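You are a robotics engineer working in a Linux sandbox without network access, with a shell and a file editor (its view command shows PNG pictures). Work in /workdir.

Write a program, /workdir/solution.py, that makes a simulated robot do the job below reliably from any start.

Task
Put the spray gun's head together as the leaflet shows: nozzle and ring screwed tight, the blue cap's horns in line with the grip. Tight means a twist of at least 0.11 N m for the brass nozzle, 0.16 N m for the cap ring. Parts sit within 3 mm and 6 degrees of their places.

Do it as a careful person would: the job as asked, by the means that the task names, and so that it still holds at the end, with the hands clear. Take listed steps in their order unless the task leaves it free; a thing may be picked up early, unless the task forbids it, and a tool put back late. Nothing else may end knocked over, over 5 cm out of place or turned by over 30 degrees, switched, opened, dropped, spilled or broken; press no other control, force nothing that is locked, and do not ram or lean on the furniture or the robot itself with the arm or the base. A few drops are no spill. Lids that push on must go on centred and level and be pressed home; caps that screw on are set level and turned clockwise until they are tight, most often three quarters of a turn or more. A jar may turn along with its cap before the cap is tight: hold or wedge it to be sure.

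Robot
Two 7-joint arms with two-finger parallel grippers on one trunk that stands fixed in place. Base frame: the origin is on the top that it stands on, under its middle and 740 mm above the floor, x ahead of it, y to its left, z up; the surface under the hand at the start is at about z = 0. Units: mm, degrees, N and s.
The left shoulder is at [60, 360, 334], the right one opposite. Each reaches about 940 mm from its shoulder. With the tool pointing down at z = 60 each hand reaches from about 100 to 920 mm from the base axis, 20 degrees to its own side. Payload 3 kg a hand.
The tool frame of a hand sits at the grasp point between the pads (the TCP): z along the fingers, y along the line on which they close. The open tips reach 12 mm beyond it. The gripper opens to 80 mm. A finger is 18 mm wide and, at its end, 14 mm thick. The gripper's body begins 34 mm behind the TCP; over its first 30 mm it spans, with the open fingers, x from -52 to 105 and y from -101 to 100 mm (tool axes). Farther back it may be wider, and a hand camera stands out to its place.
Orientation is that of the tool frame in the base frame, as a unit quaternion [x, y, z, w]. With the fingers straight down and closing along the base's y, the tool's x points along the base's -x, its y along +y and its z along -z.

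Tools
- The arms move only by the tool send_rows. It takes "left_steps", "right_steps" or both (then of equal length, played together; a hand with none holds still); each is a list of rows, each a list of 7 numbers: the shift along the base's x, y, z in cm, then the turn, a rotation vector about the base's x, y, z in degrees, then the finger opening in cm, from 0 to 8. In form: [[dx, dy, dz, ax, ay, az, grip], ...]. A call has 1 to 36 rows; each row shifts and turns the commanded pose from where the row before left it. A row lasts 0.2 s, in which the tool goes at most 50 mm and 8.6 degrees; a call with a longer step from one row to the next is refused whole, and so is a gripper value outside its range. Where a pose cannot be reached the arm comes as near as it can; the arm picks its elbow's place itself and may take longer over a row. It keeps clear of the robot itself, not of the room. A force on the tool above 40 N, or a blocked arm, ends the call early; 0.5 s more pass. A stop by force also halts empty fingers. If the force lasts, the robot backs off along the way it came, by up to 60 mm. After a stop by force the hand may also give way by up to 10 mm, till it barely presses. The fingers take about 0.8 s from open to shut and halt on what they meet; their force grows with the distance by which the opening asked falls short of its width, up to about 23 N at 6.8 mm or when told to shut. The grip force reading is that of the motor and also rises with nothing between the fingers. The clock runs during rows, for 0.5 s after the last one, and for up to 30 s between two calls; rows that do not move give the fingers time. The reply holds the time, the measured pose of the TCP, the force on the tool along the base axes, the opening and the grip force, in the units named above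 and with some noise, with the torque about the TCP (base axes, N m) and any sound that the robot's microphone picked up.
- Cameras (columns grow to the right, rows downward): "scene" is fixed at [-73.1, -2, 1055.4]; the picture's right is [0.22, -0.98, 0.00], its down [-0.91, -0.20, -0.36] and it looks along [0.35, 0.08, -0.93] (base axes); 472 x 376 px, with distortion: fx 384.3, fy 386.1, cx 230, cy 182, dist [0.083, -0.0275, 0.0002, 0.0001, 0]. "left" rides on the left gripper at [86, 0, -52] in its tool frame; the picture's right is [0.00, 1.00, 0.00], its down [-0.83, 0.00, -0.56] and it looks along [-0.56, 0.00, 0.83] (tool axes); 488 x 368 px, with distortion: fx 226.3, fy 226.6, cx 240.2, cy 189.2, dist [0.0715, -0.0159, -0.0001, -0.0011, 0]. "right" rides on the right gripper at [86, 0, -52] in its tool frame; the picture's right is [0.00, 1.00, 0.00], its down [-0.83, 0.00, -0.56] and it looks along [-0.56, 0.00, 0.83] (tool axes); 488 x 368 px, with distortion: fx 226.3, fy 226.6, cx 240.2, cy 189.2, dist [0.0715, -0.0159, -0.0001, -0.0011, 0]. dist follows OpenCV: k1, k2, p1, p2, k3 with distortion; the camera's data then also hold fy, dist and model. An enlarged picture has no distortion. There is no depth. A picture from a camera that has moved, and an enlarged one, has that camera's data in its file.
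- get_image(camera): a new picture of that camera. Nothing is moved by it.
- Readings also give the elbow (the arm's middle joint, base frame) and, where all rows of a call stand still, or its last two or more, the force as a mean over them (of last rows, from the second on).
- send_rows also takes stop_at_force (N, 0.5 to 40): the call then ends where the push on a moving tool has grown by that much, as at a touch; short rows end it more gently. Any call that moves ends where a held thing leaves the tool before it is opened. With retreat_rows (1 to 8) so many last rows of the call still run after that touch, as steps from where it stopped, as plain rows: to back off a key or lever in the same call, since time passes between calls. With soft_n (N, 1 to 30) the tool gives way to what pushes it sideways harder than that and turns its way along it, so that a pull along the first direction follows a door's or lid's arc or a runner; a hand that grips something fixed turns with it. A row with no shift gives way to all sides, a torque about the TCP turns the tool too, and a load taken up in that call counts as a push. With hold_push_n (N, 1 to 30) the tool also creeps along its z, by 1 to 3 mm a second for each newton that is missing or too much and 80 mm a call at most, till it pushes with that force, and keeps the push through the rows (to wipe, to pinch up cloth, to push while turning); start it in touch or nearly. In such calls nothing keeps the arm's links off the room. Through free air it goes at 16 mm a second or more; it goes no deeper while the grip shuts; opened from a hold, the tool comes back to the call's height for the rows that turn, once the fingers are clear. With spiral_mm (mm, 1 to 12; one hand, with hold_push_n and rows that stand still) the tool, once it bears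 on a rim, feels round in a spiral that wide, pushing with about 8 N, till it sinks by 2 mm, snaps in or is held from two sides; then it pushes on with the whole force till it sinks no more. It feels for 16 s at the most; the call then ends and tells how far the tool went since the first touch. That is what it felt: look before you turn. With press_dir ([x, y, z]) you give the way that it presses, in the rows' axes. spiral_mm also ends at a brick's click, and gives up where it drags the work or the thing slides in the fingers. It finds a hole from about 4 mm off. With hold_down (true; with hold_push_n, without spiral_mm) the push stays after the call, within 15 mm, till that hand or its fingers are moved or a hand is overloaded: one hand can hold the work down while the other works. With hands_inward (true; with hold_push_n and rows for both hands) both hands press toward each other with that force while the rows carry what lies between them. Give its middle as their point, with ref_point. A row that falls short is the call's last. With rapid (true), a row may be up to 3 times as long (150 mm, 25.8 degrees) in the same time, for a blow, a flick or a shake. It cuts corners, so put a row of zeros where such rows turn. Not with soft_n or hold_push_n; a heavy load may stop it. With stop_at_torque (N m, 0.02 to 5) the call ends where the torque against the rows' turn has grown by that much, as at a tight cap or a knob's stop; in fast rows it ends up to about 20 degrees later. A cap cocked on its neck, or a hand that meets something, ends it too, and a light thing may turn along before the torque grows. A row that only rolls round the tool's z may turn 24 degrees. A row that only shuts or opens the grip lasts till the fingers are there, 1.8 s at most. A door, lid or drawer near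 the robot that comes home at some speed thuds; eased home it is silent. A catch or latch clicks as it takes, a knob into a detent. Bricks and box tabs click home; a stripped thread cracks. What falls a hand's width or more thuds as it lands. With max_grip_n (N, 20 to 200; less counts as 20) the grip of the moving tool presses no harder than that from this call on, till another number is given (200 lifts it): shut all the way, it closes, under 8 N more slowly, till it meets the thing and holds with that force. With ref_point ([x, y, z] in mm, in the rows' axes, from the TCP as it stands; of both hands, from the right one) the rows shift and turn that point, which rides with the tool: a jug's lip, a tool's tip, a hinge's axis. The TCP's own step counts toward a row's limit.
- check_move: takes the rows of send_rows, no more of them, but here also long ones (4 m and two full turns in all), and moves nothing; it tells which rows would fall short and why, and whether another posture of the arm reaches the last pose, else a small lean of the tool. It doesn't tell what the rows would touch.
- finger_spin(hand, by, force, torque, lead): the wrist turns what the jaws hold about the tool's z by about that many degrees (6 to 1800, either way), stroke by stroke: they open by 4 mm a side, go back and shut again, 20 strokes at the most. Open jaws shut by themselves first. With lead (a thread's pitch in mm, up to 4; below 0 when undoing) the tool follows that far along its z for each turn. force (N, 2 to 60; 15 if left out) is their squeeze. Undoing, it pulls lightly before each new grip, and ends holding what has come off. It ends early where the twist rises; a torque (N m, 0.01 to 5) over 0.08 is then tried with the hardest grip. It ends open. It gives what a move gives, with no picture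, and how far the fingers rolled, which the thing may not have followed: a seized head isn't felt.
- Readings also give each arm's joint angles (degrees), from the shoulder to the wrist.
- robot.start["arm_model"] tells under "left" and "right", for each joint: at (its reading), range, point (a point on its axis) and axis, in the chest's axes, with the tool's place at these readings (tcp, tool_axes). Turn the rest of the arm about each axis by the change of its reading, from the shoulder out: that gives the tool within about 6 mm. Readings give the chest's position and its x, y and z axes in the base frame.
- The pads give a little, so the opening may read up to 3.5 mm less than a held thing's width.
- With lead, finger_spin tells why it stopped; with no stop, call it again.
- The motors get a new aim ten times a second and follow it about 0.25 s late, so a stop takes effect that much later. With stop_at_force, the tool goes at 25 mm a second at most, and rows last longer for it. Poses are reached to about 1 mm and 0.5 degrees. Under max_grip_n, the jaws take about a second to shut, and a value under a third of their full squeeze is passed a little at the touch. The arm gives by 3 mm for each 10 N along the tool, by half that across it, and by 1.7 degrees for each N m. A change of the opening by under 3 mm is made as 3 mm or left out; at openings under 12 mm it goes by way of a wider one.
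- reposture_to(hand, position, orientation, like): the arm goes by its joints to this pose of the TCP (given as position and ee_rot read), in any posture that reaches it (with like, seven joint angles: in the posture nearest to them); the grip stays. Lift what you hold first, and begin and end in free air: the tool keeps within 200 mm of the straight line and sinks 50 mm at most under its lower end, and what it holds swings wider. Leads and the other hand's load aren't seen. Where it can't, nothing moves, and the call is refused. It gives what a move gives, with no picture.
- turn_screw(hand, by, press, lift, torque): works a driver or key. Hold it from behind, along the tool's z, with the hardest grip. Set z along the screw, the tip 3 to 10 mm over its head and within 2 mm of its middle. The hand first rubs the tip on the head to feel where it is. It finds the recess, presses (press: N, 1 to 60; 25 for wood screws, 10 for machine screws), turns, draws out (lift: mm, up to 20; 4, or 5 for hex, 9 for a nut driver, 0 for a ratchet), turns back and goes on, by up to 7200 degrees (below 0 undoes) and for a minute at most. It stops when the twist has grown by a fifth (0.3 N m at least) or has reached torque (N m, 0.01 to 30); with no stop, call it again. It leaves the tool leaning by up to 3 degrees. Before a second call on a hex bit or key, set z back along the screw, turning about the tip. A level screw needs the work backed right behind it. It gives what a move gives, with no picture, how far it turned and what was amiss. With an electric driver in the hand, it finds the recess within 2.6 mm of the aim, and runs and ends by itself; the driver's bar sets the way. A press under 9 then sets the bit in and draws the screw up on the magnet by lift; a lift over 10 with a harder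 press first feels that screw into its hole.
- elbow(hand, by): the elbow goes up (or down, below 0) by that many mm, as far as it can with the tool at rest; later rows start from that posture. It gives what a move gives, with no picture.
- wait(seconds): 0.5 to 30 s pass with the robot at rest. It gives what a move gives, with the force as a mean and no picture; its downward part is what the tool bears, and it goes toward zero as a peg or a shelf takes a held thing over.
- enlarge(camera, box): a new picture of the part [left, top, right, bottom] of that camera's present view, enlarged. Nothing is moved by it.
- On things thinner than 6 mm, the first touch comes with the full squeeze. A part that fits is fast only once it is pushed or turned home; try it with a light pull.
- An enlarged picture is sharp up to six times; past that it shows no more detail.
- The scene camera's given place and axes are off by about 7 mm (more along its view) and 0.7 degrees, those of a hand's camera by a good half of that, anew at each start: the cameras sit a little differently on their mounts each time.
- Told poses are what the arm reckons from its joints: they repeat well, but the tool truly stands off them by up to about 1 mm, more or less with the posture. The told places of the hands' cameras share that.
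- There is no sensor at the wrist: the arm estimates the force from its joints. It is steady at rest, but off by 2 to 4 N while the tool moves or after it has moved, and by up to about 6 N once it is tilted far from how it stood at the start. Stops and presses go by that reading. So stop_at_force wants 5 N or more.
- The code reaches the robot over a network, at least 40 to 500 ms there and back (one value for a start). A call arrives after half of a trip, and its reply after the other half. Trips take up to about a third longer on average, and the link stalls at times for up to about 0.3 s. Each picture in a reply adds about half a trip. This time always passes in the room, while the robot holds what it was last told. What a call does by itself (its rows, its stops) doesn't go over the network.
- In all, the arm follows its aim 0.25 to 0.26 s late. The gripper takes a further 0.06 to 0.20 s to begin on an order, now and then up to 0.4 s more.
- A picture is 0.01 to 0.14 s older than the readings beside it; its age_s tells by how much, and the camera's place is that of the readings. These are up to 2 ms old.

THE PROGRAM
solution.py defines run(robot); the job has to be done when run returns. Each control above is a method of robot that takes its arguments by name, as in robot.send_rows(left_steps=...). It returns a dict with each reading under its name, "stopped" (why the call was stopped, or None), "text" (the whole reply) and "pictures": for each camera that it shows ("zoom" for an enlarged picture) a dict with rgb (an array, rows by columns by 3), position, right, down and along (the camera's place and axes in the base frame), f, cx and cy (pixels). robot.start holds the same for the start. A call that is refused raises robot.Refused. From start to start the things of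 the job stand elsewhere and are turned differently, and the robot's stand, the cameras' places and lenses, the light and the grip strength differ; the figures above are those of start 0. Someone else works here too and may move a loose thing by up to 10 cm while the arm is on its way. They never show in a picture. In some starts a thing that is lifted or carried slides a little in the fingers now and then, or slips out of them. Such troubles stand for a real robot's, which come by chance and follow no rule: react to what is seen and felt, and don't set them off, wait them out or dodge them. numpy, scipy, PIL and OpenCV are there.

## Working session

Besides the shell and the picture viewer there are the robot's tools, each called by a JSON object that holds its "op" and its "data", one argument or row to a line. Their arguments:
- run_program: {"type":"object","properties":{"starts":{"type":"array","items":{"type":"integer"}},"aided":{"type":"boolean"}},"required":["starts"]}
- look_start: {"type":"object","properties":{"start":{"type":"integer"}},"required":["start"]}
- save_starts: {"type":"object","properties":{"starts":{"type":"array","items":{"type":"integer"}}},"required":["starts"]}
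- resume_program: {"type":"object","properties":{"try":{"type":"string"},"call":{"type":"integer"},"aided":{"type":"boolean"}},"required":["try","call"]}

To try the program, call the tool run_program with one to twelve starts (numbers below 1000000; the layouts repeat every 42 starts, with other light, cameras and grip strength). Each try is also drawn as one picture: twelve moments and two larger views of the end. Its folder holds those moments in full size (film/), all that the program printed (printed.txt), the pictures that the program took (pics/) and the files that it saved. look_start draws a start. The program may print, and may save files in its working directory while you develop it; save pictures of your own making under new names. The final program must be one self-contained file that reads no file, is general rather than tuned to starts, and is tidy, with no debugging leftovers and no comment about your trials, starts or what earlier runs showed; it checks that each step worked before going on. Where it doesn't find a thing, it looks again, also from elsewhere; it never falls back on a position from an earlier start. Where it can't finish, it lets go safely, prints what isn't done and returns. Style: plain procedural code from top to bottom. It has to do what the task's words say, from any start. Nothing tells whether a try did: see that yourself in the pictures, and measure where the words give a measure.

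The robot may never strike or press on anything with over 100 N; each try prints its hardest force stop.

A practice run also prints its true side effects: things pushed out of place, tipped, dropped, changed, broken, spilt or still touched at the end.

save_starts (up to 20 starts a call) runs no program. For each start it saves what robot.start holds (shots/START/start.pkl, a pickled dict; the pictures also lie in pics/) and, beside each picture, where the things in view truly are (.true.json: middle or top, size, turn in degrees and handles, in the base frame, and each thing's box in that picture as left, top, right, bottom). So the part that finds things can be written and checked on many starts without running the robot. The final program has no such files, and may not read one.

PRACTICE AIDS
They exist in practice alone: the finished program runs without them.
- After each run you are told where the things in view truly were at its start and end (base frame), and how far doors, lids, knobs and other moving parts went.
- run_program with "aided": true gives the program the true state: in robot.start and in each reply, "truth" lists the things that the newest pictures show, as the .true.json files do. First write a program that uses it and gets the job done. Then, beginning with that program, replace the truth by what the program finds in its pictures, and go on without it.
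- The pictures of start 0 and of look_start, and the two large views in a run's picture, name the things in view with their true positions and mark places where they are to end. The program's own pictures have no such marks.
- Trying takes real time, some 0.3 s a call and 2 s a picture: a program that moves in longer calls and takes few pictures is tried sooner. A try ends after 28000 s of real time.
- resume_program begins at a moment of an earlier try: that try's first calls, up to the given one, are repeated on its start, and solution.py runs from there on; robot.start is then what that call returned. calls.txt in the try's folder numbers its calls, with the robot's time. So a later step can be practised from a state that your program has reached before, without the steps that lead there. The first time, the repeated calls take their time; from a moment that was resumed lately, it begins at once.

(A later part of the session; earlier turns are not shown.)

{"op": "run_program", "data": {
  "starts": [1,2,7,18,21,24,30,31,33,35,39,41],
  "aided": true
}}

```text
start 1: the program ran to its end; ended at 12 s after 11 calls; force stops 0; side effects: none; picture: runs/019_start1/film.png
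truly, at the start (base frame, mm): nozzle seal middle [162.0, 167.0, 5.0], turned -140.0 degrees; air baffle middle [227.0, 272.0, 14.0], turned -13.0 degrees; air cap middle [360.0, -210.0, 27.0], turned 84.0 degrees; brass nozzle middle [204.0, -85.0, 10.0], turned 95.0 degrees; cap ring middle [394.0, -293.0, 16.0], turned -145.0 degrees; spray gun leaflet middle [588.0, -115.0, 133.0], turned -91.0 degrees; spray gun middle [310.0, 13.0, 93.0], turned -90.0 degrees
truly, at the end (base frame, mm): nozzle seal middle [162.0, 167.0, 5.0], turned -140.0 degrees; air baffle middle [227.0, 272.0, 14.0], turned -13.0 degrees; air cap middle [360.0, -210.0, 27.0], turned 84.0 degrees; brass nozzle middle [204.0, -85.0, 10.0], turned 95.0 degrees; cap ring middle [394.0, -293.0, 16.0], turned -145.0 degrees; spray gun middle [310.0, 13.0, 93.0], turned -90.0 degrees
KeyError: 'spray gun work board'

start 2: the program ran to its end; ended at 7 s after 10 calls; force stops 0; side effects: none; picture: runs/019_start2/film.png
truly, at the start (base frame, mm): air baffle middle [276.0, 334.0, 12.0], turned -31.0 degrees; air cap middle [150.0, -254.0, 18.0], turned -1.0 degrees; brass nozzle middle [316.0, -118.0, 18.0], turned 134.0 degrees; cap ring middle [348.0, -259.0, 11.0], turned 174.0 degrees; spray gun leaflet middle [537.0, 93.0, 133.0], turned -93.0 degrees
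truly, at the end (base frame, mm): nozzle seal middle [126.0, 217.0, 5.0], turned -78.0 degrees; air baffle middle [276.0, 334.0, 12.0], turned -31.0 degrees; air cap middle [150.0, -254.0, 18.0], turned -1.0 degrees; brass nozzle middle [316.0, -118.0, 18.0], turned 134.0 degrees; cap ring middle [348.0, -259.0, 11.0], turned 174.0 degrees; spray gun middle [260.0, 63.0, 93.0], turned -90.0 degrees
KeyError: 'spray gun work board'

start 7: the program ran to its end; ended at 7 s after 10 calls; force stops 0; side effects: none; picture: runs/019_start7/film.png
truly, at the start (base frame, mm): nozzle seal middle [252.0, 217.0, 14.0], turned -79.0 degrees; air baffle middle [289.0, 297.0, 5.0], turned -144.0 degrees; air cap middle [303.0, -318.0, 14.0], turned 170.0 degrees; brass nozzle middle [231.0, -99.0, 18.0], turned 4.0 degrees; cap ring middle [456.0, 76.0, 17.0], turned 37.0 degrees; spray gun leaflet middle [613.0, -56.0, 133.0], turned -93.0 degrees; spray gun middle [310.0, 13.0, 93.0], turned -90.0 degrees; spray gun work board middle [330.0, 0.0, 5.0], turned -90.0 degrees
truly, at the end (base frame, mm): nozzle seal middle [252.0, 217.0, 14.0], turned -79.0 degrees; air baffle middle [289.0, 297.0, 5.0], turned -144.0 degrees; air cap middle [303.0, -318.0, 14.0], turned 170.0 degrees; brass nozzle middle [231.0, -99.0, 18.0], turned 4.0 degrees; cap ring middle [456.0, 76.0, 17.0], turned 37.0 degrees; spray gun middle [310.0, 13.0, 93.0], turned -90.0 degrees
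KeyError: 'spray gun work board'

start 18: the program ran to its end; ended at 9 s after 10 calls; force stops 0; side effects: none; picture: runs/019_start18/film.png
truly, at the start (base frame, mm): nozzle seal middle [219.0, 158.0, 14.0], turned -177.0 degrees; air baffle middle [234.0, 268.0, 14.0], turned -107.0 degrees; air cap middle [481.0, 123.0, 14.0], turned 77.0 degrees; brass nozzle middle [400.0, 101.0, 18.0], turned 166.0 degrees; cap ring middle [257.0, -265.0, 20.0], turned 13.0 degrees; spray gun leaflet middle [610.0, -43.0, 133.0], turned -87.0 degrees; spray gun middle [310.0, 13.0, 93.0], turned -90.0 degrees; spray gun work board middle [330.0, 0.0, 5.0], turned -90.0 degrees
truly, at the end (base frame, mm): nozzle seal middle [219.0, 158.0, 14.0], turned -177.0 degrees; air baffle middle [234.0, 268.0, 14.0], turned -107.0 degrees; air cap middle [481.0, 123.0, 14.0], turned 77.0 degrees; brass nozzle middle [400.0, 101.0, 18.0], turned 166.0 degrees; cap ring middle [257.0, -265.0, 20.0], turned 13.0 degrees; spray gun middle [310.0, 13.0, 93.0], turned -90.0 degrees
KeyError: 'spray gun work board'

start 21: the program ran to its end; ended at 7 s after 10 calls; force stops 0; side effects: none; picture: runs/019_start21/film.png
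truly, at the start (base frame, mm): nozzle seal middle [209.0, 330.0, 10.0], turned -164.0 degrees; air baffle middle [286.0, 393.0, 14.0], turned 7.0 degrees; air cap middle [196.0, -100.0, 18.0], turned -84.0 degrees; brass nozzle middle [199.0, -32.0, 9.0], turned 127.0 degrees; cap ring middle [379.0, -15.0, 20.0], turned -143.0 degrees; spray gun leaflet middle [595.0, 161.0, 133.0], turned -86.0 degrees; spray gun middle [310.0, 163.0, 93.0], turned -90.0 degrees; spray gun work board middle [330.0, 150.0, 5.0], turned -90.0 degrees
truly, at the end (base frame, mm): nozzle seal middle [209.0, 330.0, 10.0], turned -164.0 degrees; air baffle middle [286.0, 393.0, 14.0], turned 7.0 degrees; air cap middle [196.0, -100.0, 18.0], turned -84.0 degrees; brass nozzle middle [199.0, -32.0, 9.0], turned 127.0 degrees; cap ring middle [379.0, -15.0, 20.0], turned -143.0 degrees
KeyError: 'spray gun work board'

start 24: the program ran to its end; ended at 11 s after 10 calls; force stops 0; side effects: none; picture: runs/019_start24/film.png
truly, at the start (base frame, mm): nozzle seal middle [157.0, -198.0, 9.0], turned 91.0 degrees; air baffle middle [221.0, -64.0, 11.0], turned -117.0 degrees; air cap middle [364.0, -541.0, 27.0], turned 34.0 degrees; brass nozzle middle [346.0, -309.0, 18.0], turned -155.0 degrees; cap ring middle [282.0, -642.0, 17.0], turned 18.0 degrees; spray gun middle [260.0, -337.0, 93.0], turned -90.0 degrees; spray gun leaflet middle [561.0, -347.0, 133.0], turned -89.0 degrees; spray gun work board middle [280.0, -350.0, 5.0], turned -90.0 degrees
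truly, at the end (base frame, mm): nozzle seal middle [157.0, -198.0, 9.0], turned 91.0 degrees; air baffle middle [221.0, -64.0, 11.0], turned -117.0 degrees; air cap middle [364.0, -541.0, 27.0], turned 34.0 degrees; brass nozzle middle [346.0, -309.0, 18.0], turned -155.0 degrees; cap ring middle [282.0, -642.0, 17.0], turned 18.0 degrees
KeyError: 'spray gun work board'

start 30: the program ran to its end; ended at 13 s after 11 calls; force stops 0; side effects: none; picture: runs/019_start30/film.png
truly, at the start (base frame, mm): nozzle seal middle [191.0, 217.0, 5.0], turned -21.0 degrees; air baffle middle [442.0, 241.0, 14.0], turned -155.0 degrees; air cap middle [262.0, -237.0, 27.0], turned -150.0 degrees; brass nozzle middle [202.0, -274.0, 9.0], turned -15.0 degrees; cap ring middle [331.0, -285.0, 18.0], turned -167.0 degrees; spray gun leaflet middle [606.0, -51.0, 133.0], turned -91.0 degrees; spray gun middle [310.0, 13.0, 93.0], turned -90.0 degrees; spray gun work board middle [330.0, 0.0, 5.0], turned -90.0 degrees
truly, at the end (base frame, mm): nozzle seal middle [191.0, 217.0, 5.0], turned -21.0 degrees; air baffle middle [442.0, 241.0, 14.0], turned -155.0 degrees; air cap middle [262.0, -237.0, 27.0], turned -150.0 degrees; brass nozzle middle [202.0, -274.0, 9.0], turned -15.0 degrees; cap ring middle [331.0, -285.0, 18.0], turned -167.0 degrees; spray gun middle [310.0, 13.0, 93.0], turned -90.0 degrees
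KeyError: 'spray gun work board'

start 31: the program ran to its end; ended at 7 s after 10 calls; force stops 0; side effects: none; picture: runs/019_start31/film.png
truly, at the start (base frame, mm): nozzle seal middle [159.0, 213.0, 10.0], turned 27.0 degrees; air baffle middle [155.0, 77.0, 10.0], turned -36.0 degrees; air cap middle [257.0, -208.0, 27.0], turned -25.0 degrees; brass nozzle middle [198.0, -148.0, 18.0], turned 35.0 degrees; cap ring middle [219.0, -274.0, 20.0], turned 116.0 degrees; spray gun leaflet middle [531.0, -11.0, 133.0], turned -85.0 degrees; spray gun middle [260.0, 13.0, 93.0], turned -90.0 degrees
truly, at the end (base frame, mm): nozzle seal middle [159.0, 213.0, 10.0], turned 27.0 degrees; air baffle middle [155.0, 77.0, 10.0], turned -36.0 degrees; air cap middle [257.0, -208.0, 27.0], turned -25.0 degrees; brass nozzle middle [198.0, -148.0, 18.0], turned 35.0 degrees; cap ring middle [219.0, -274.0, 20.0], turned 116.0 degrees; spray gun middle [260.0, 13.0, 93.0], turned -90.0 degrees
KeyError: 'spray gun work board'

start 33: the program ran to its end; ended at 9 s after 10 calls; force stops 0; side effects: none; picture: runs/019_start33/film.png
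truly, at the start (base frame, mm): nozzle seal middle [206.0, 198.0, 9.0], turned -90.0 degrees; air baffle middle [301.0, 374.0, 14.0], turned 48.0 degrees; air cap middle [255.0, -53.0, 27.0], turned 97.0 degrees; brass nozzle middle [233.0, 16.0, 18.0], turned -115.0 degrees; cap ring middle [221.0, -157.0, 20.0], turned -128.0 degrees; spray gun leaflet middle [607.0, 47.0, 133.0], turned -87.0 degrees; spray gun middle [310.0, 113.0, 93.0], turned -90.0 degrees
truly, at the end (base frame, mm): nozzle seal middle [206.0, 198.0, 9.0], turned -90.0 degrees; air baffle middle [301.0, 374.0, 14.0], turned 48.0 degrees; air cap middle [255.0, -53.0, 27.0], turned 97.0 degrees; brass nozzle middle [233.0, 16.0, 18.0], turned -115.0 degrees; cap ring middle [221.0, -157.0, 20.0], turned -128.0 degrees
KeyError: 'spray gun work board'

start 35: the program ran to its end; ended at 9 s after 10 calls; force stops 0; side effects: none; picture: runs/019_start35/film.png
truly, at the start (base frame, mm): nozzle seal middle [136.0, 156.0, 5.0], turned -4.0 degrees; air baffle middle [453.0, 103.0, 11.0], turned 31.0 degrees; air cap middle [211.0, -281.0, 23.0], turned 58.0 degrees; brass nozzle middle [409.0, -300.0, 9.0], turned 69.0 degrees; cap ring middle [351.0, -274.0, 20.0], turned -23.0 degrees; spray gun leaflet middle [607.0, 16.0, 133.0], turned -92.0 degrees; spray gun middle [310.0, 13.0, 93.0], turned -90.0 degrees
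truly, at the end (base frame, mm): nozzle seal middle [136.0, 156.0, 5.0], turned -4.0 degrees; air baffle middle [453.0, 103.0, 11.0], turned 31.0 degrees; air cap middle [211.0, -281.0, 23.0], turned 58.0 degrees; brass nozzle middle [409.0, -300.0, 9.0], turned 69.0 degrees; cap ring middle [351.0, -274.0, 20.0], turned -23.0 degrees; spray gun middle [310.0, 13.0, 93.0], turned -90.0 degrees
KeyError: 'spray gun work board'

start 39: the program ran to its end; ended at 9 s after 10 calls; force stops 0; side effects: none; picture: runs/019_start39/film.png
truly, at the start (base frame, mm): air baffle middle [373.0, 36.0, 14.0], turned -161.0 degrees; air cap middle [225.0, -254.0, 27.0], turned -35.0 degrees; brass nozzle middle [182.0, -144.0, 18.0], turned 144.0 degrees; cap ring middle [366.0, -266.0, 20.0], turned -45.0 degrees; spray gun leaflet middle [557.0, -103.0, 133.0], turned -94.0 degrees; spray gun middle [260.0, 13.0, 93.0], turned -90.0 degrees
truly, at the end (base frame, mm): nozzle seal middle [145.0, 100.0, 5.0], turned 84.0 degrees; air baffle middle [373.0, 36.0, 14.0], turned -161.0 degrees; air cap middle [225.0, -254.0, 27.0], turned -35.0 degrees; brass nozzle middle [182.0, -144.0, 18.0], turned 144.0 degrees; cap ring middle [366.0, -266.0, 20.0], turned -45.0 degrees; spray gun middle [260.0, 13.0, 93.0], turned -90.0 degrees
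KeyError: 'spray gun work board'

start 41: the program ran to its end; ended at 9 s after 11 calls; force stops 0; side effects: none; picture: runs/019_start41/film.png
truly, at the start (base frame, mm): nozzle seal middle [27.0, 161.0, 5.0], turned -86.0 degrees; air baffle middle [305.0, 114.0, 14.0], turned 167.0 degrees; air cap middle [318.0, -250.0, 27.0], turned -136.0 degrees; brass nozzle middle [299.0, -104.0, 18.0], turned -165.0 degrees; cap ring middle [109.0, -74.0, 18.0], turned -65.0 degrees; spray gun leaflet middle [486.0, -134.0, 133.0], turned -91.0 degrees; spray gun middle [210.0, 13.0, 93.0], turned -90.0 degrees
truly, at the end (base frame, mm): nozzle seal middle [27.0, 161.0, 5.0], turned -86.0 degrees; air baffle middle [305.0, 114.0, 14.0], turned 167.0 degrees; air cap middle [318.0, -250.0, 27.0], turned -136.0 degrees; brass nozzle middle [299.0, -104.0, 18.0], turned -165.0 degrees; cap ring middle [109.0, -74.0, 18.0], turned -65.0 degrees; spray gun leaflet middle [486.0, -134.0, 133.0], turned -91.0 degrees; spray gun middle [210.0, 13.0, 93.0], turned -90.0 degrees
KeyError: 'spray gun work board'
```

```bash
cd /workdir && ls && ls src runs && wc -l src/*.py && cat src/a_head.py src/b_arm.py
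```

```text
__pycache__
am.py
base0.py
devhead.py
dv.py
e.py
e1.py
e2.py
e3.py
e4.py
e5.py
e6.py
e7.py
e8.py
ex0.py
lib.py
mk.sh
mont.py
mount0.pkl
pads.pkl
pics
runs
shots
solution.py
src
start0
t1.py
t2.py
t3.py
t4.py
tab.py
runs:
002_start1
005_start0
006_start0
007_start0
008_start0
009_start0
010_start0
011_start0
012_start0
013_start0
014_start0
015_start0
016_start0
017_start0
018_start0
018_start1
018_start10
018_start11
018_start2
018_start3
018_start4
018_start5
018_start6
018_start7
018_start8
018_start9
019_start1
019_start18
019_start2
019_start21
019_start24
019_start30
019_start31
019_start33
019_start35
019_start39
019_start41
019_start7

src:
a_head.py
b_arm.py
c_fit.py
d_move.py
e_look.py
f_plan.py
   67 src/a_head.py
  287 src/b_arm.py
  278 src/c_fit.py
  194 src/d_move.py
   33 src/e_look.py
  205 src/f_plan.py
 1064 total
"""Assemble the spray gun's head: seal, nozzle, baffle, air cap, cap ring.

Lengths are in mm, angles in degrees. A pose is a pair (position, rotation matrix)
in the base frame. A part's own frame has its origin in the middle of its lower
face and z along its axis.
"""
import itertools
from types import SimpleNamespace

import cv2
import numpy as np
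from scipy.sparse.csgraph import dijkstra
from scipy.spatial import ConvexHull
from scipy.spatial.transform import Rotation

HANDS = ("left", "right")
EX, EY, EZ = np.eye(3)
DOWN = np.diag([-1.0, 1.0, -1.0])


class Trouble(Exception):
    """A step did not work out; the text says which."""


# ---------------------------------------------------------------- geometry

def unit(v):
    v = np.asarray(v, float)
    return v / np.maximum(np.linalg.norm(v, axis=-1, keepdims=True), 1e-9)


def turn(rotvec):
    return Rotation.from_rotvec(rotvec, degrees=True).as_matrix()


def rotvec(matrix):
    return Rotation.from_matrix(matrix).as_rotvec(degrees=True)


def angle(a, b):
    return np.degrees(np.arccos(np.clip(np.sum(unit(a) * unit(b), -1), -1, 1)))


def swing(a, b):
    """The shortest rotation that takes direction a to direction b."""
    normal = np.cross(a, b)
    if np.linalg.norm(normal) < 1e-6:
        normal = np.cross(a, [0.6, 0.48, 0.64])
    return turn(unit(normal) * angle(a, b))


def compose(a, b):
    return a[0] + a[1] @ b[0], a[1] @ b[1]


def inverse(a):
    return -a[1].T @ a[0], a[1].T


def shifted(pose, shift):
    return pose[0] + shift, pose[1]


def leaning(yaw, lean):
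    """Fingers down, turned by yaw; a positive lean lowers the camera's side."""
    return turn(EZ * yaw) @ DOWN @ turn(-EY * lean)


# ---------------------------------------------------------------- arm and room model

def box_balls(low, high, radius):
    """Balls (x, y, z, radius) that line the inside of a box."""
    low, high = np.minimum(low, high) + radius, np.maximum(low, high) - radius
    counts = np.ceil((high - low) / (1.8 * radius)).astype(int) + 1
    return np.array([[*(low + (high - low) * np.array(i) / np.maximum(counts - 1, 1)), radius]
                     for i in itertools.product(*map(range, counts))
                     if any(k in (0, n - 1) for k, n in zip(i, counts))])


def line_balls(a, b, radius):
    count = int(np.linalg.norm(np.subtract(b, a)) / radius) + 2
    return np.c_[np.linspace(a, b, count), np.full(count, radius)]


HAND_BALLS = np.vstack([
    box_balls((-32, -102, -100), (32, 102, -35), 13), box_balls((-53, -17, -85), (-30, 17, -41), 9),
    [[94, 0, -64, 23], [0, 75, -125, 32], [0, -75, -125, 32]], line_balls((35, 0, -95), (80, 0, -72), 12),
    line_balls((0, 0, -130), (0, 0, -170), 47)])
PAD_BALLS = box_balls((-9, 0, -5), (9, 14, 12), 3.5)
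SHANK_BALLS = np.vstack([box_balls((-10.5, 12, -37), (10.5, 28, -18), 7), box_balls((-9.5, 8, -20), (9.5, 21, -4), 6)])


def finger_balls(width):
    one = np.vstack([PAD_BALLS, SHANK_BALLS]) + [0, width / 2, 0, 0]
    return np.vstack([one, one * [1, -1, 1, 1]])


def place_balls(balls, position, rotation):
    """Balls carried by one pose or by a stack of poses."""
    centres = balls[:, :3] @ np.swapaxes(rotation, -1, -2) + np.asarray(position)[..., None, :]
    return np.concatenate([centres, np.broadcast_to(balls[:, 3:], centres.shape[:-1] + (1,))], -1)


def make_arm(start, hand):
    """The arm's joints, and balls that cover its links, at the readings of the start."""
    told = start["arm_model"][hand]
    chest, axes = np.array(start["chest position"]), np.array(start["chest axes"]).T
    point = np.array(told["point"]) @ axes.T + chest
    axis = unit(np.array(told["axis"]) @ axes.T)
    tool = np.array(told["tcp"]) @ axes.T + chest, Rotation.from_matrix(axes @ np.array(told["tool_axes"]).T).as_matrix()
    shoulder, elbow, wrist = point[1], point[3], point[4]
    along = axis[4] * np.sign(axis[4] @ (wrist - elbow))
    aside = axis[5]
    links = {
        1: np.vstack([line_balls(shoulder - 65 * axis[1], shoulder + 65 * axis[1], 62),
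                      line_balls(shoulder, point[2] - 60 * unit(point[2] - shoulder), 62)]),
        2: line_balls(elbow - 55 * axis[3], elbow + 55 * axis[3], 58),
        4: np.vstack([line_balls(wrist - 350 * along, wrist - 210 * along, 58),
                      line_balls(wrist - 190 * along + 65 * aside, wrist + 85 * aside, 42),
                      line_balls(wrist, wrist + 45 * aside, 55)]),
        5: line_balls(tool[0] - 190 * tool[1][:, 2], tool[0] - 245 * tool[1][:, 2], 48)}
    return SimpleNamespace(at=np.array(told["at"]), range=np.array(told["range"]), point=point, axis=axis,
                           tool=tool, links=links, foot=shoulder * [1, 1, 0])


def joint_motions(arm, joints):
    """How each link is displaced at these joint angles (a stack of them)."""
    position, rotation = np.zeros((len(joints), 3)), np.tile(np.eye(3), (len(joints), 1, 1))
    motions = []
    for j in range(7):
        step = turn((joints[:, j, None] - arm.at[j]) * arm.axis[j])
        position = position + np.einsum("nij,nj->ni", rotation, arm.point[j] - step @ arm.point[j])
        rotation = rotation @ step
        motions.append((position, rotation))
    return motions


def tool_poses(arm, motions):
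    position, rotation = motions[6]
    return position + rotation @ arm.tool[0], rotation @ arm.tool[1]


def solve_joints(arm, positions, rotations, joints, rounds=40, centring=0.25):
    """Damped least squares from the given joints; also tells which poses were reached."""
    joints = np.array(joints, float)
    low, high = arm.range.T + [[3], [-3]]
    for k in range(rounds + 1):
        motions = joint_motions(arm, joints)
        position, rotation = tool_poses(arm, motions)
        error = np.c_[(positions - position) / 300, np.radians(rotvec(rotations @ rotation.transpose(0, 2, 1)))]
        if k == rounds:
            return joints, np.linalg.norm(error, axis=1) < 0.005
        axes = np.stack([m[1] @ a for m, a in zip(motions, arm.axis)], 1)
        points = np.stack([m[0] + m[1] @ p for m, p in zip(motions, arm.point)], 1)
        jacobian_t = np.concatenate([np.cross(axes, position[:, None] - points) / 300, axes], 2)
        jacobian = jacobian_t.transpose(0, 2, 1)
        away = np.clip(1 - (joints - low) / 35, 0, 1) ** 2 - np.clip(1 - (high - joints) / 35, 0, 1) ** 2
        bias = away * (centring if k < rounds - 6 else 0.0)
        wanted = error - np.einsum("nij,nj->ni", jacobian, bias)
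        step = bias + (jacobian_t @ np.linalg.solve(jacobian @ jacobian_t + 0.002 * np.eye(6), wanted[..., None]))[..., 0]
        step *= np.minimum(1, 0.5 / np.maximum(np.abs(step).max(1, keepdims=True), 1e-9))
        joints = np.clip(joints + np.degrees(step), low, high)


def link_balls(arm, motions):
    return np.concatenate([place_balls(balls, *motions[j]) for j, balls in arm.links.items()], 1)


def box_distance(points, low, high):
    over = np.maximum(np.subtract(low, points), points - high)
    return np.linalg.norm(np.maximum(over, 0), axis=-1) + np.minimum(over.max(-1), 0)


def rod_distance(points, a, b, radius):
    """Distance to a flat-ended cylinder from a to b."""
    length = np.linalg.norm(np.subtract(b, a))
    axis = np.subtract(b, a) / length
    offset = points - a
    along = offset @ axis
    radial = np.sqrt(np.maximum(np.sum(offset ** 2, -1) - along ** 2, 0)) - radius
    axial = np.abs(along - length / 2) - length / 2
    return np.hypot(np.maximum(radial, 0), np.maximum(axial, 0)) + np.minimum(np.maximum(radial, axial), 0)


def solids_distance(points, solids):
    """Distance to the nearest of some boxes (low, high) and cylinders (a, b, radius)."""
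    return np.min([(box_distance if len(s) == 2 else rod_distance)(points, *s) for s in solids], 0)


def local(points, pose):
    return (points - pose[0]) @ pose[1]


# The gun's frame: origin in the middle of the head's face, y toward the grip.
HEAD_HEIGHT = 149.0
GUN_SOLIDS = [((0, 0, -130), (0, 0, 0), 19), ((0, 0, -70), (0, 0, -48), 27), ((-9, 15, -62), (9, 107, -26)),
              ((0, 0, -82), (0, 178, -122), 20), ((0, -15, -28), (0, -46, -38), 9), ((0, -44, -37), (0, -62, -42), 22),
              ((0, -60, -41), (0, -126, -62), 30), ((15, -14, -130), (58, 14, -44)), ((-54, -60, -140), (54, 138, -126))]
MAST_SOLIDS = [((0, 0, 0), (0, 0, 50), 51), ((-75, -28, 45), (68, 28, 100)), ((-12, 0, 60), (-95, 0, 1000), 20)]
BOARD_SIZE = np.array([230.0, 560.0, 9.0])
# The leaflet's frame: origin in the middle of its lower edge, z up its face, x into it.
LEAFLET_SIZE = np.array([420.0, 297.0])
LEAFLET_LEAN = 27.0


def foot_solids(arm):
    return [(arm.foot, arm.foot + 300 * EZ, 60), (arm.foot, arm.foot + 40 * EZ, 70),
            (arm.foot + [-155, -98, 0], arm.foot + [30, 98, 18]), (arm.foot + [-155, -70, 0], arm.foot + [10, 70, 95])]


def ground_gap(w, balls):
    """Least distance of the balls from the table and the work board."""
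    points = balls[..., :3]
    gap = points[..., 2]
    if w.board is not None:
        gap = np.minimum(gap, box_distance(local(points, w.board), -BOARD_SIZE / 2, BOARD_SIZE / 2))
    return (gap - balls[..., 3]).min(-1)


def gun_gap(w, balls):
    if w.gun is None:
        return (balls[..., 2] - balls[..., 3]).min(-1) - 200
    stack = ((0, 0, 0), (0, 0, w.stack_top), w.stack_radius)
    return (solids_distance(local(balls[..., :3], w.gun), GUN_SOLIDS + [stack]) - balls[..., 3]).min(-1)


def room_gap(w, balls):
    """Least distance of the balls from the mast, the leaflet and the wall behind it."""
    points = balls[..., :3]
    gap = np.minimum(solids_distance(points, MAST_SOLIDS), points[..., 0] + 330)
    if w.leaflet is None:
        gap = np.minimum(gap, box_distance(points, (380, -900, 0), (900, 900, 275)))
    else:
        half, height = LEAFLET_SIZE[0] / 2 + 10, LEAFLET_SIZE[1] + 8
        gap = np.minimum(gap, box_distance(local(points, w.leaflet), (-3, -half, -150), (200, half, height)))
        gap = np.minimum(gap, w.leaflet[0][0] + 270 - points[..., 0])
    return (gap - balls[..., 3]).min(-1)


def balls_gap(a, b):
    apart = np.sum(a[..., :3] ** 2, -1)[..., None] + np.sum(b[..., :3] ** 2, -1)[..., None, :] \
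        - 2 * a[..., :3] @ np.swapaxes(b[..., :3], -1, -2)
    return (np.sqrt(np.maximum(apart, 0)) - a[..., 3:] - b[..., None, :, 3]).min((-1, -2))


def joints_of(w, hand):
    return np.array(w.reading[hand + "_joint angles"])


def other(hand):
    return HANDS[1 - HANDS.index(hand)]


def own_slack(w, hand, joints, extra=None):
    """By how much postures clear the room and the arm itself, beyond the margins kept.

    The balls in extra (fingers, a held part) ride on the tool and are to travel freely.
    """
    arm = w.arms[hand]
    motions = joint_motions(arm, joints)
    tool = tool_poses(arm, motions)
    links, body = link_balls(arm, motions), place_balls(HAND_BALLS, *tool)
    slack = [ground_gap(w, links) - 20, gun_gap(w, links) - 15, room_gap(w, links) - 12, room_gap(w, body) - 6]
    if extra is not None:
        body = np.concatenate([body, place_balls(extra, *tool)], 1)
        slack += [ground_gap(w, body) - 45, gun_gap(w, body) - 14, room_gap(w, body) - 14]
    front = np.concatenate([links[:, -len(arm.links[5]) - 3:], body], 1)
    feet = foot_solids(arm) + foot_solids(w.arms[other(hand)])
    slack.append((solids_distance(front[..., :3], feet) - front[..., 3]).min(-1) - 15)
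    slack.append(balls_gap(front, links[:, :len(arm.links[1])]) - 22)
    return np.min(slack, 0)


def partner_slack(w, hand, joints, partner_joints):
    balls = [np.concatenate([link_balls(arm, motions), place_balls(HAND_BALLS[::3], *tool_poses(arm, motions))], 1)
             for arm, stack in ((w.arms[hand], joints), (w.arms[other(hand)], partner_joints[None]))
             for motions in [joint_motions(arm, stack)]]
    return balls_gap(balls[0], balls[1][0]) - 28


def posture_slack(w, hand, joints, extra=None):
    return np.minimum(own_slack(w, hand, joints, extra), partner_slack(w, hand, joints, joints_of(w, other(hand))))


def limit_margin(arm, joints):
    return np.minimum(joints - arm.range[:, 0], arm.range[:, 1] - joints)


REST_POSTURES = np.array([[-40.0, -30, 0, 125, 0, 85, -40], [-100, -20, 0, 135, 0, 65, -40], [-5, -40, 0, 125, 0, 95, -40]])


def postures(w, hand, poses):
    """Several tries at joint angles for each pose: joints, the pose's index, a cost."""
    arm = w.arms[hand]
    inward = -np.sign(arm.foot[1])
    seeds, owners = [], []
    for index, (position, rotation) in enumerate(poses):
        wrist = position - 207 * rotation[:, 2] - arm.foot
        heading = inward * np.degrees(np.arctan2(wrist[1], wrist[0]))
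        for swivel, roll in itertools.product((-55, 0, 55), (-130, 30)):
            seeds.append([heading - swivel, 10 if np.hypot(*wrist[:2]) > 450 else -20, swivel, 125, 0, 60, roll])
            owners.append(index)
    owners = np.array(owners)
    positions, rotations = np.array([p[0] for p in poses]), np.array([p[1] for p in poses])
    joints, reached = solve_joints(arm, positions[owners], rotations[owners], seeds)
    joints, owners = joints[reached], owners[reached]
    tight = np.clip(1 - limit_margin(arm, joints) / 30, 0, 1) ** 2
    return joints, owners, 10 * tight.sum(1) + np.abs(joints[:, [2, 4]]).sum(1) / 60


def way_is_free(w, hand, a, b, extra):
    count = int(np.abs(b - a).max() / 2.5) + 2
    slack = posture_slack(w, hand, np.linspace(a, b, count), extra)
    # An end that lies inside the margins may be left, as long as the way only gets freer from there.
    way = np.abs(b - a).max() * np.linspace(0, 1, count)
    needed = np.minimum(0, np.minimum(slack[0] - 2 + 0.5 * way, slack[-1] - 2 + 0.5 * way[::-1]))
    return bool(np.all(slack >= needed))


def joint_route(w, hand, goal, extra):
    """Postures that lead from the present one to the goal, straight between them."""
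    arm, start = w.arms[hand], joints_of(w, hand)
    if way_is_free(w, hand, start, goal, extra):
        return [goal]
    nodes = [start, goal]
    position, rotation = tool_poses(arm, joint_motions(arm, np.array(nodes)))
    for height in (0.0, 260.0, 340.0, 420.0):
        raised = np.c_[position[:, :2], np.maximum(position[:, 2] + 50, height)]
        joints, reached = solve_joints(arm, raised, rotation, nodes[:2], 15)
        nodes += list(joints[reached])
    for end in (start, goal):
        nodes += [np.r_[end[0] + 0.7 * end[2], -20, 0, 115, 0, 85, end[6]]]
    spread = np.random.default_rng(0).normal(size=(60, 7)) * [25, 15, 20, 15, 20, 20, 20]
    nodes += list(np.clip(np.linspace(nodes[-2], nodes[-1], 60) + spread, *(arm.range.T + [[8], [-8]])))
    nodes = np.array(nodes)
    nodes = nodes[np.r_[True, True, posture_slack(w, hand, nodes[2:], extra) > 0]]
    length = np.linalg.norm((nodes[:, None] - nodes) * [1, 1, 1, 1, 0.5, 0.5, 0.2], axis=2) + 15
    checked = set()
    for _ in range(150):
        total, before = dijkstra(np.where(np.isfinite(length), length, 0), indices=1, return_predecessors=True)
        if not np.isfinite(total[0]):
            break
        route = [0]
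        while route[-1] != 1:
            route.append(before[route[-1]])
        for leg in zip(route, route[1:]):
            if leg not in checked and not way_is_free(w, hand, nodes[leg[0]], nodes[leg[1]], extra):
                length[leg] = length[leg[::-1]] = np.inf
                break
            checked.add(leg)
        else:
            return list(nodes[route[1:]])
    return None
```

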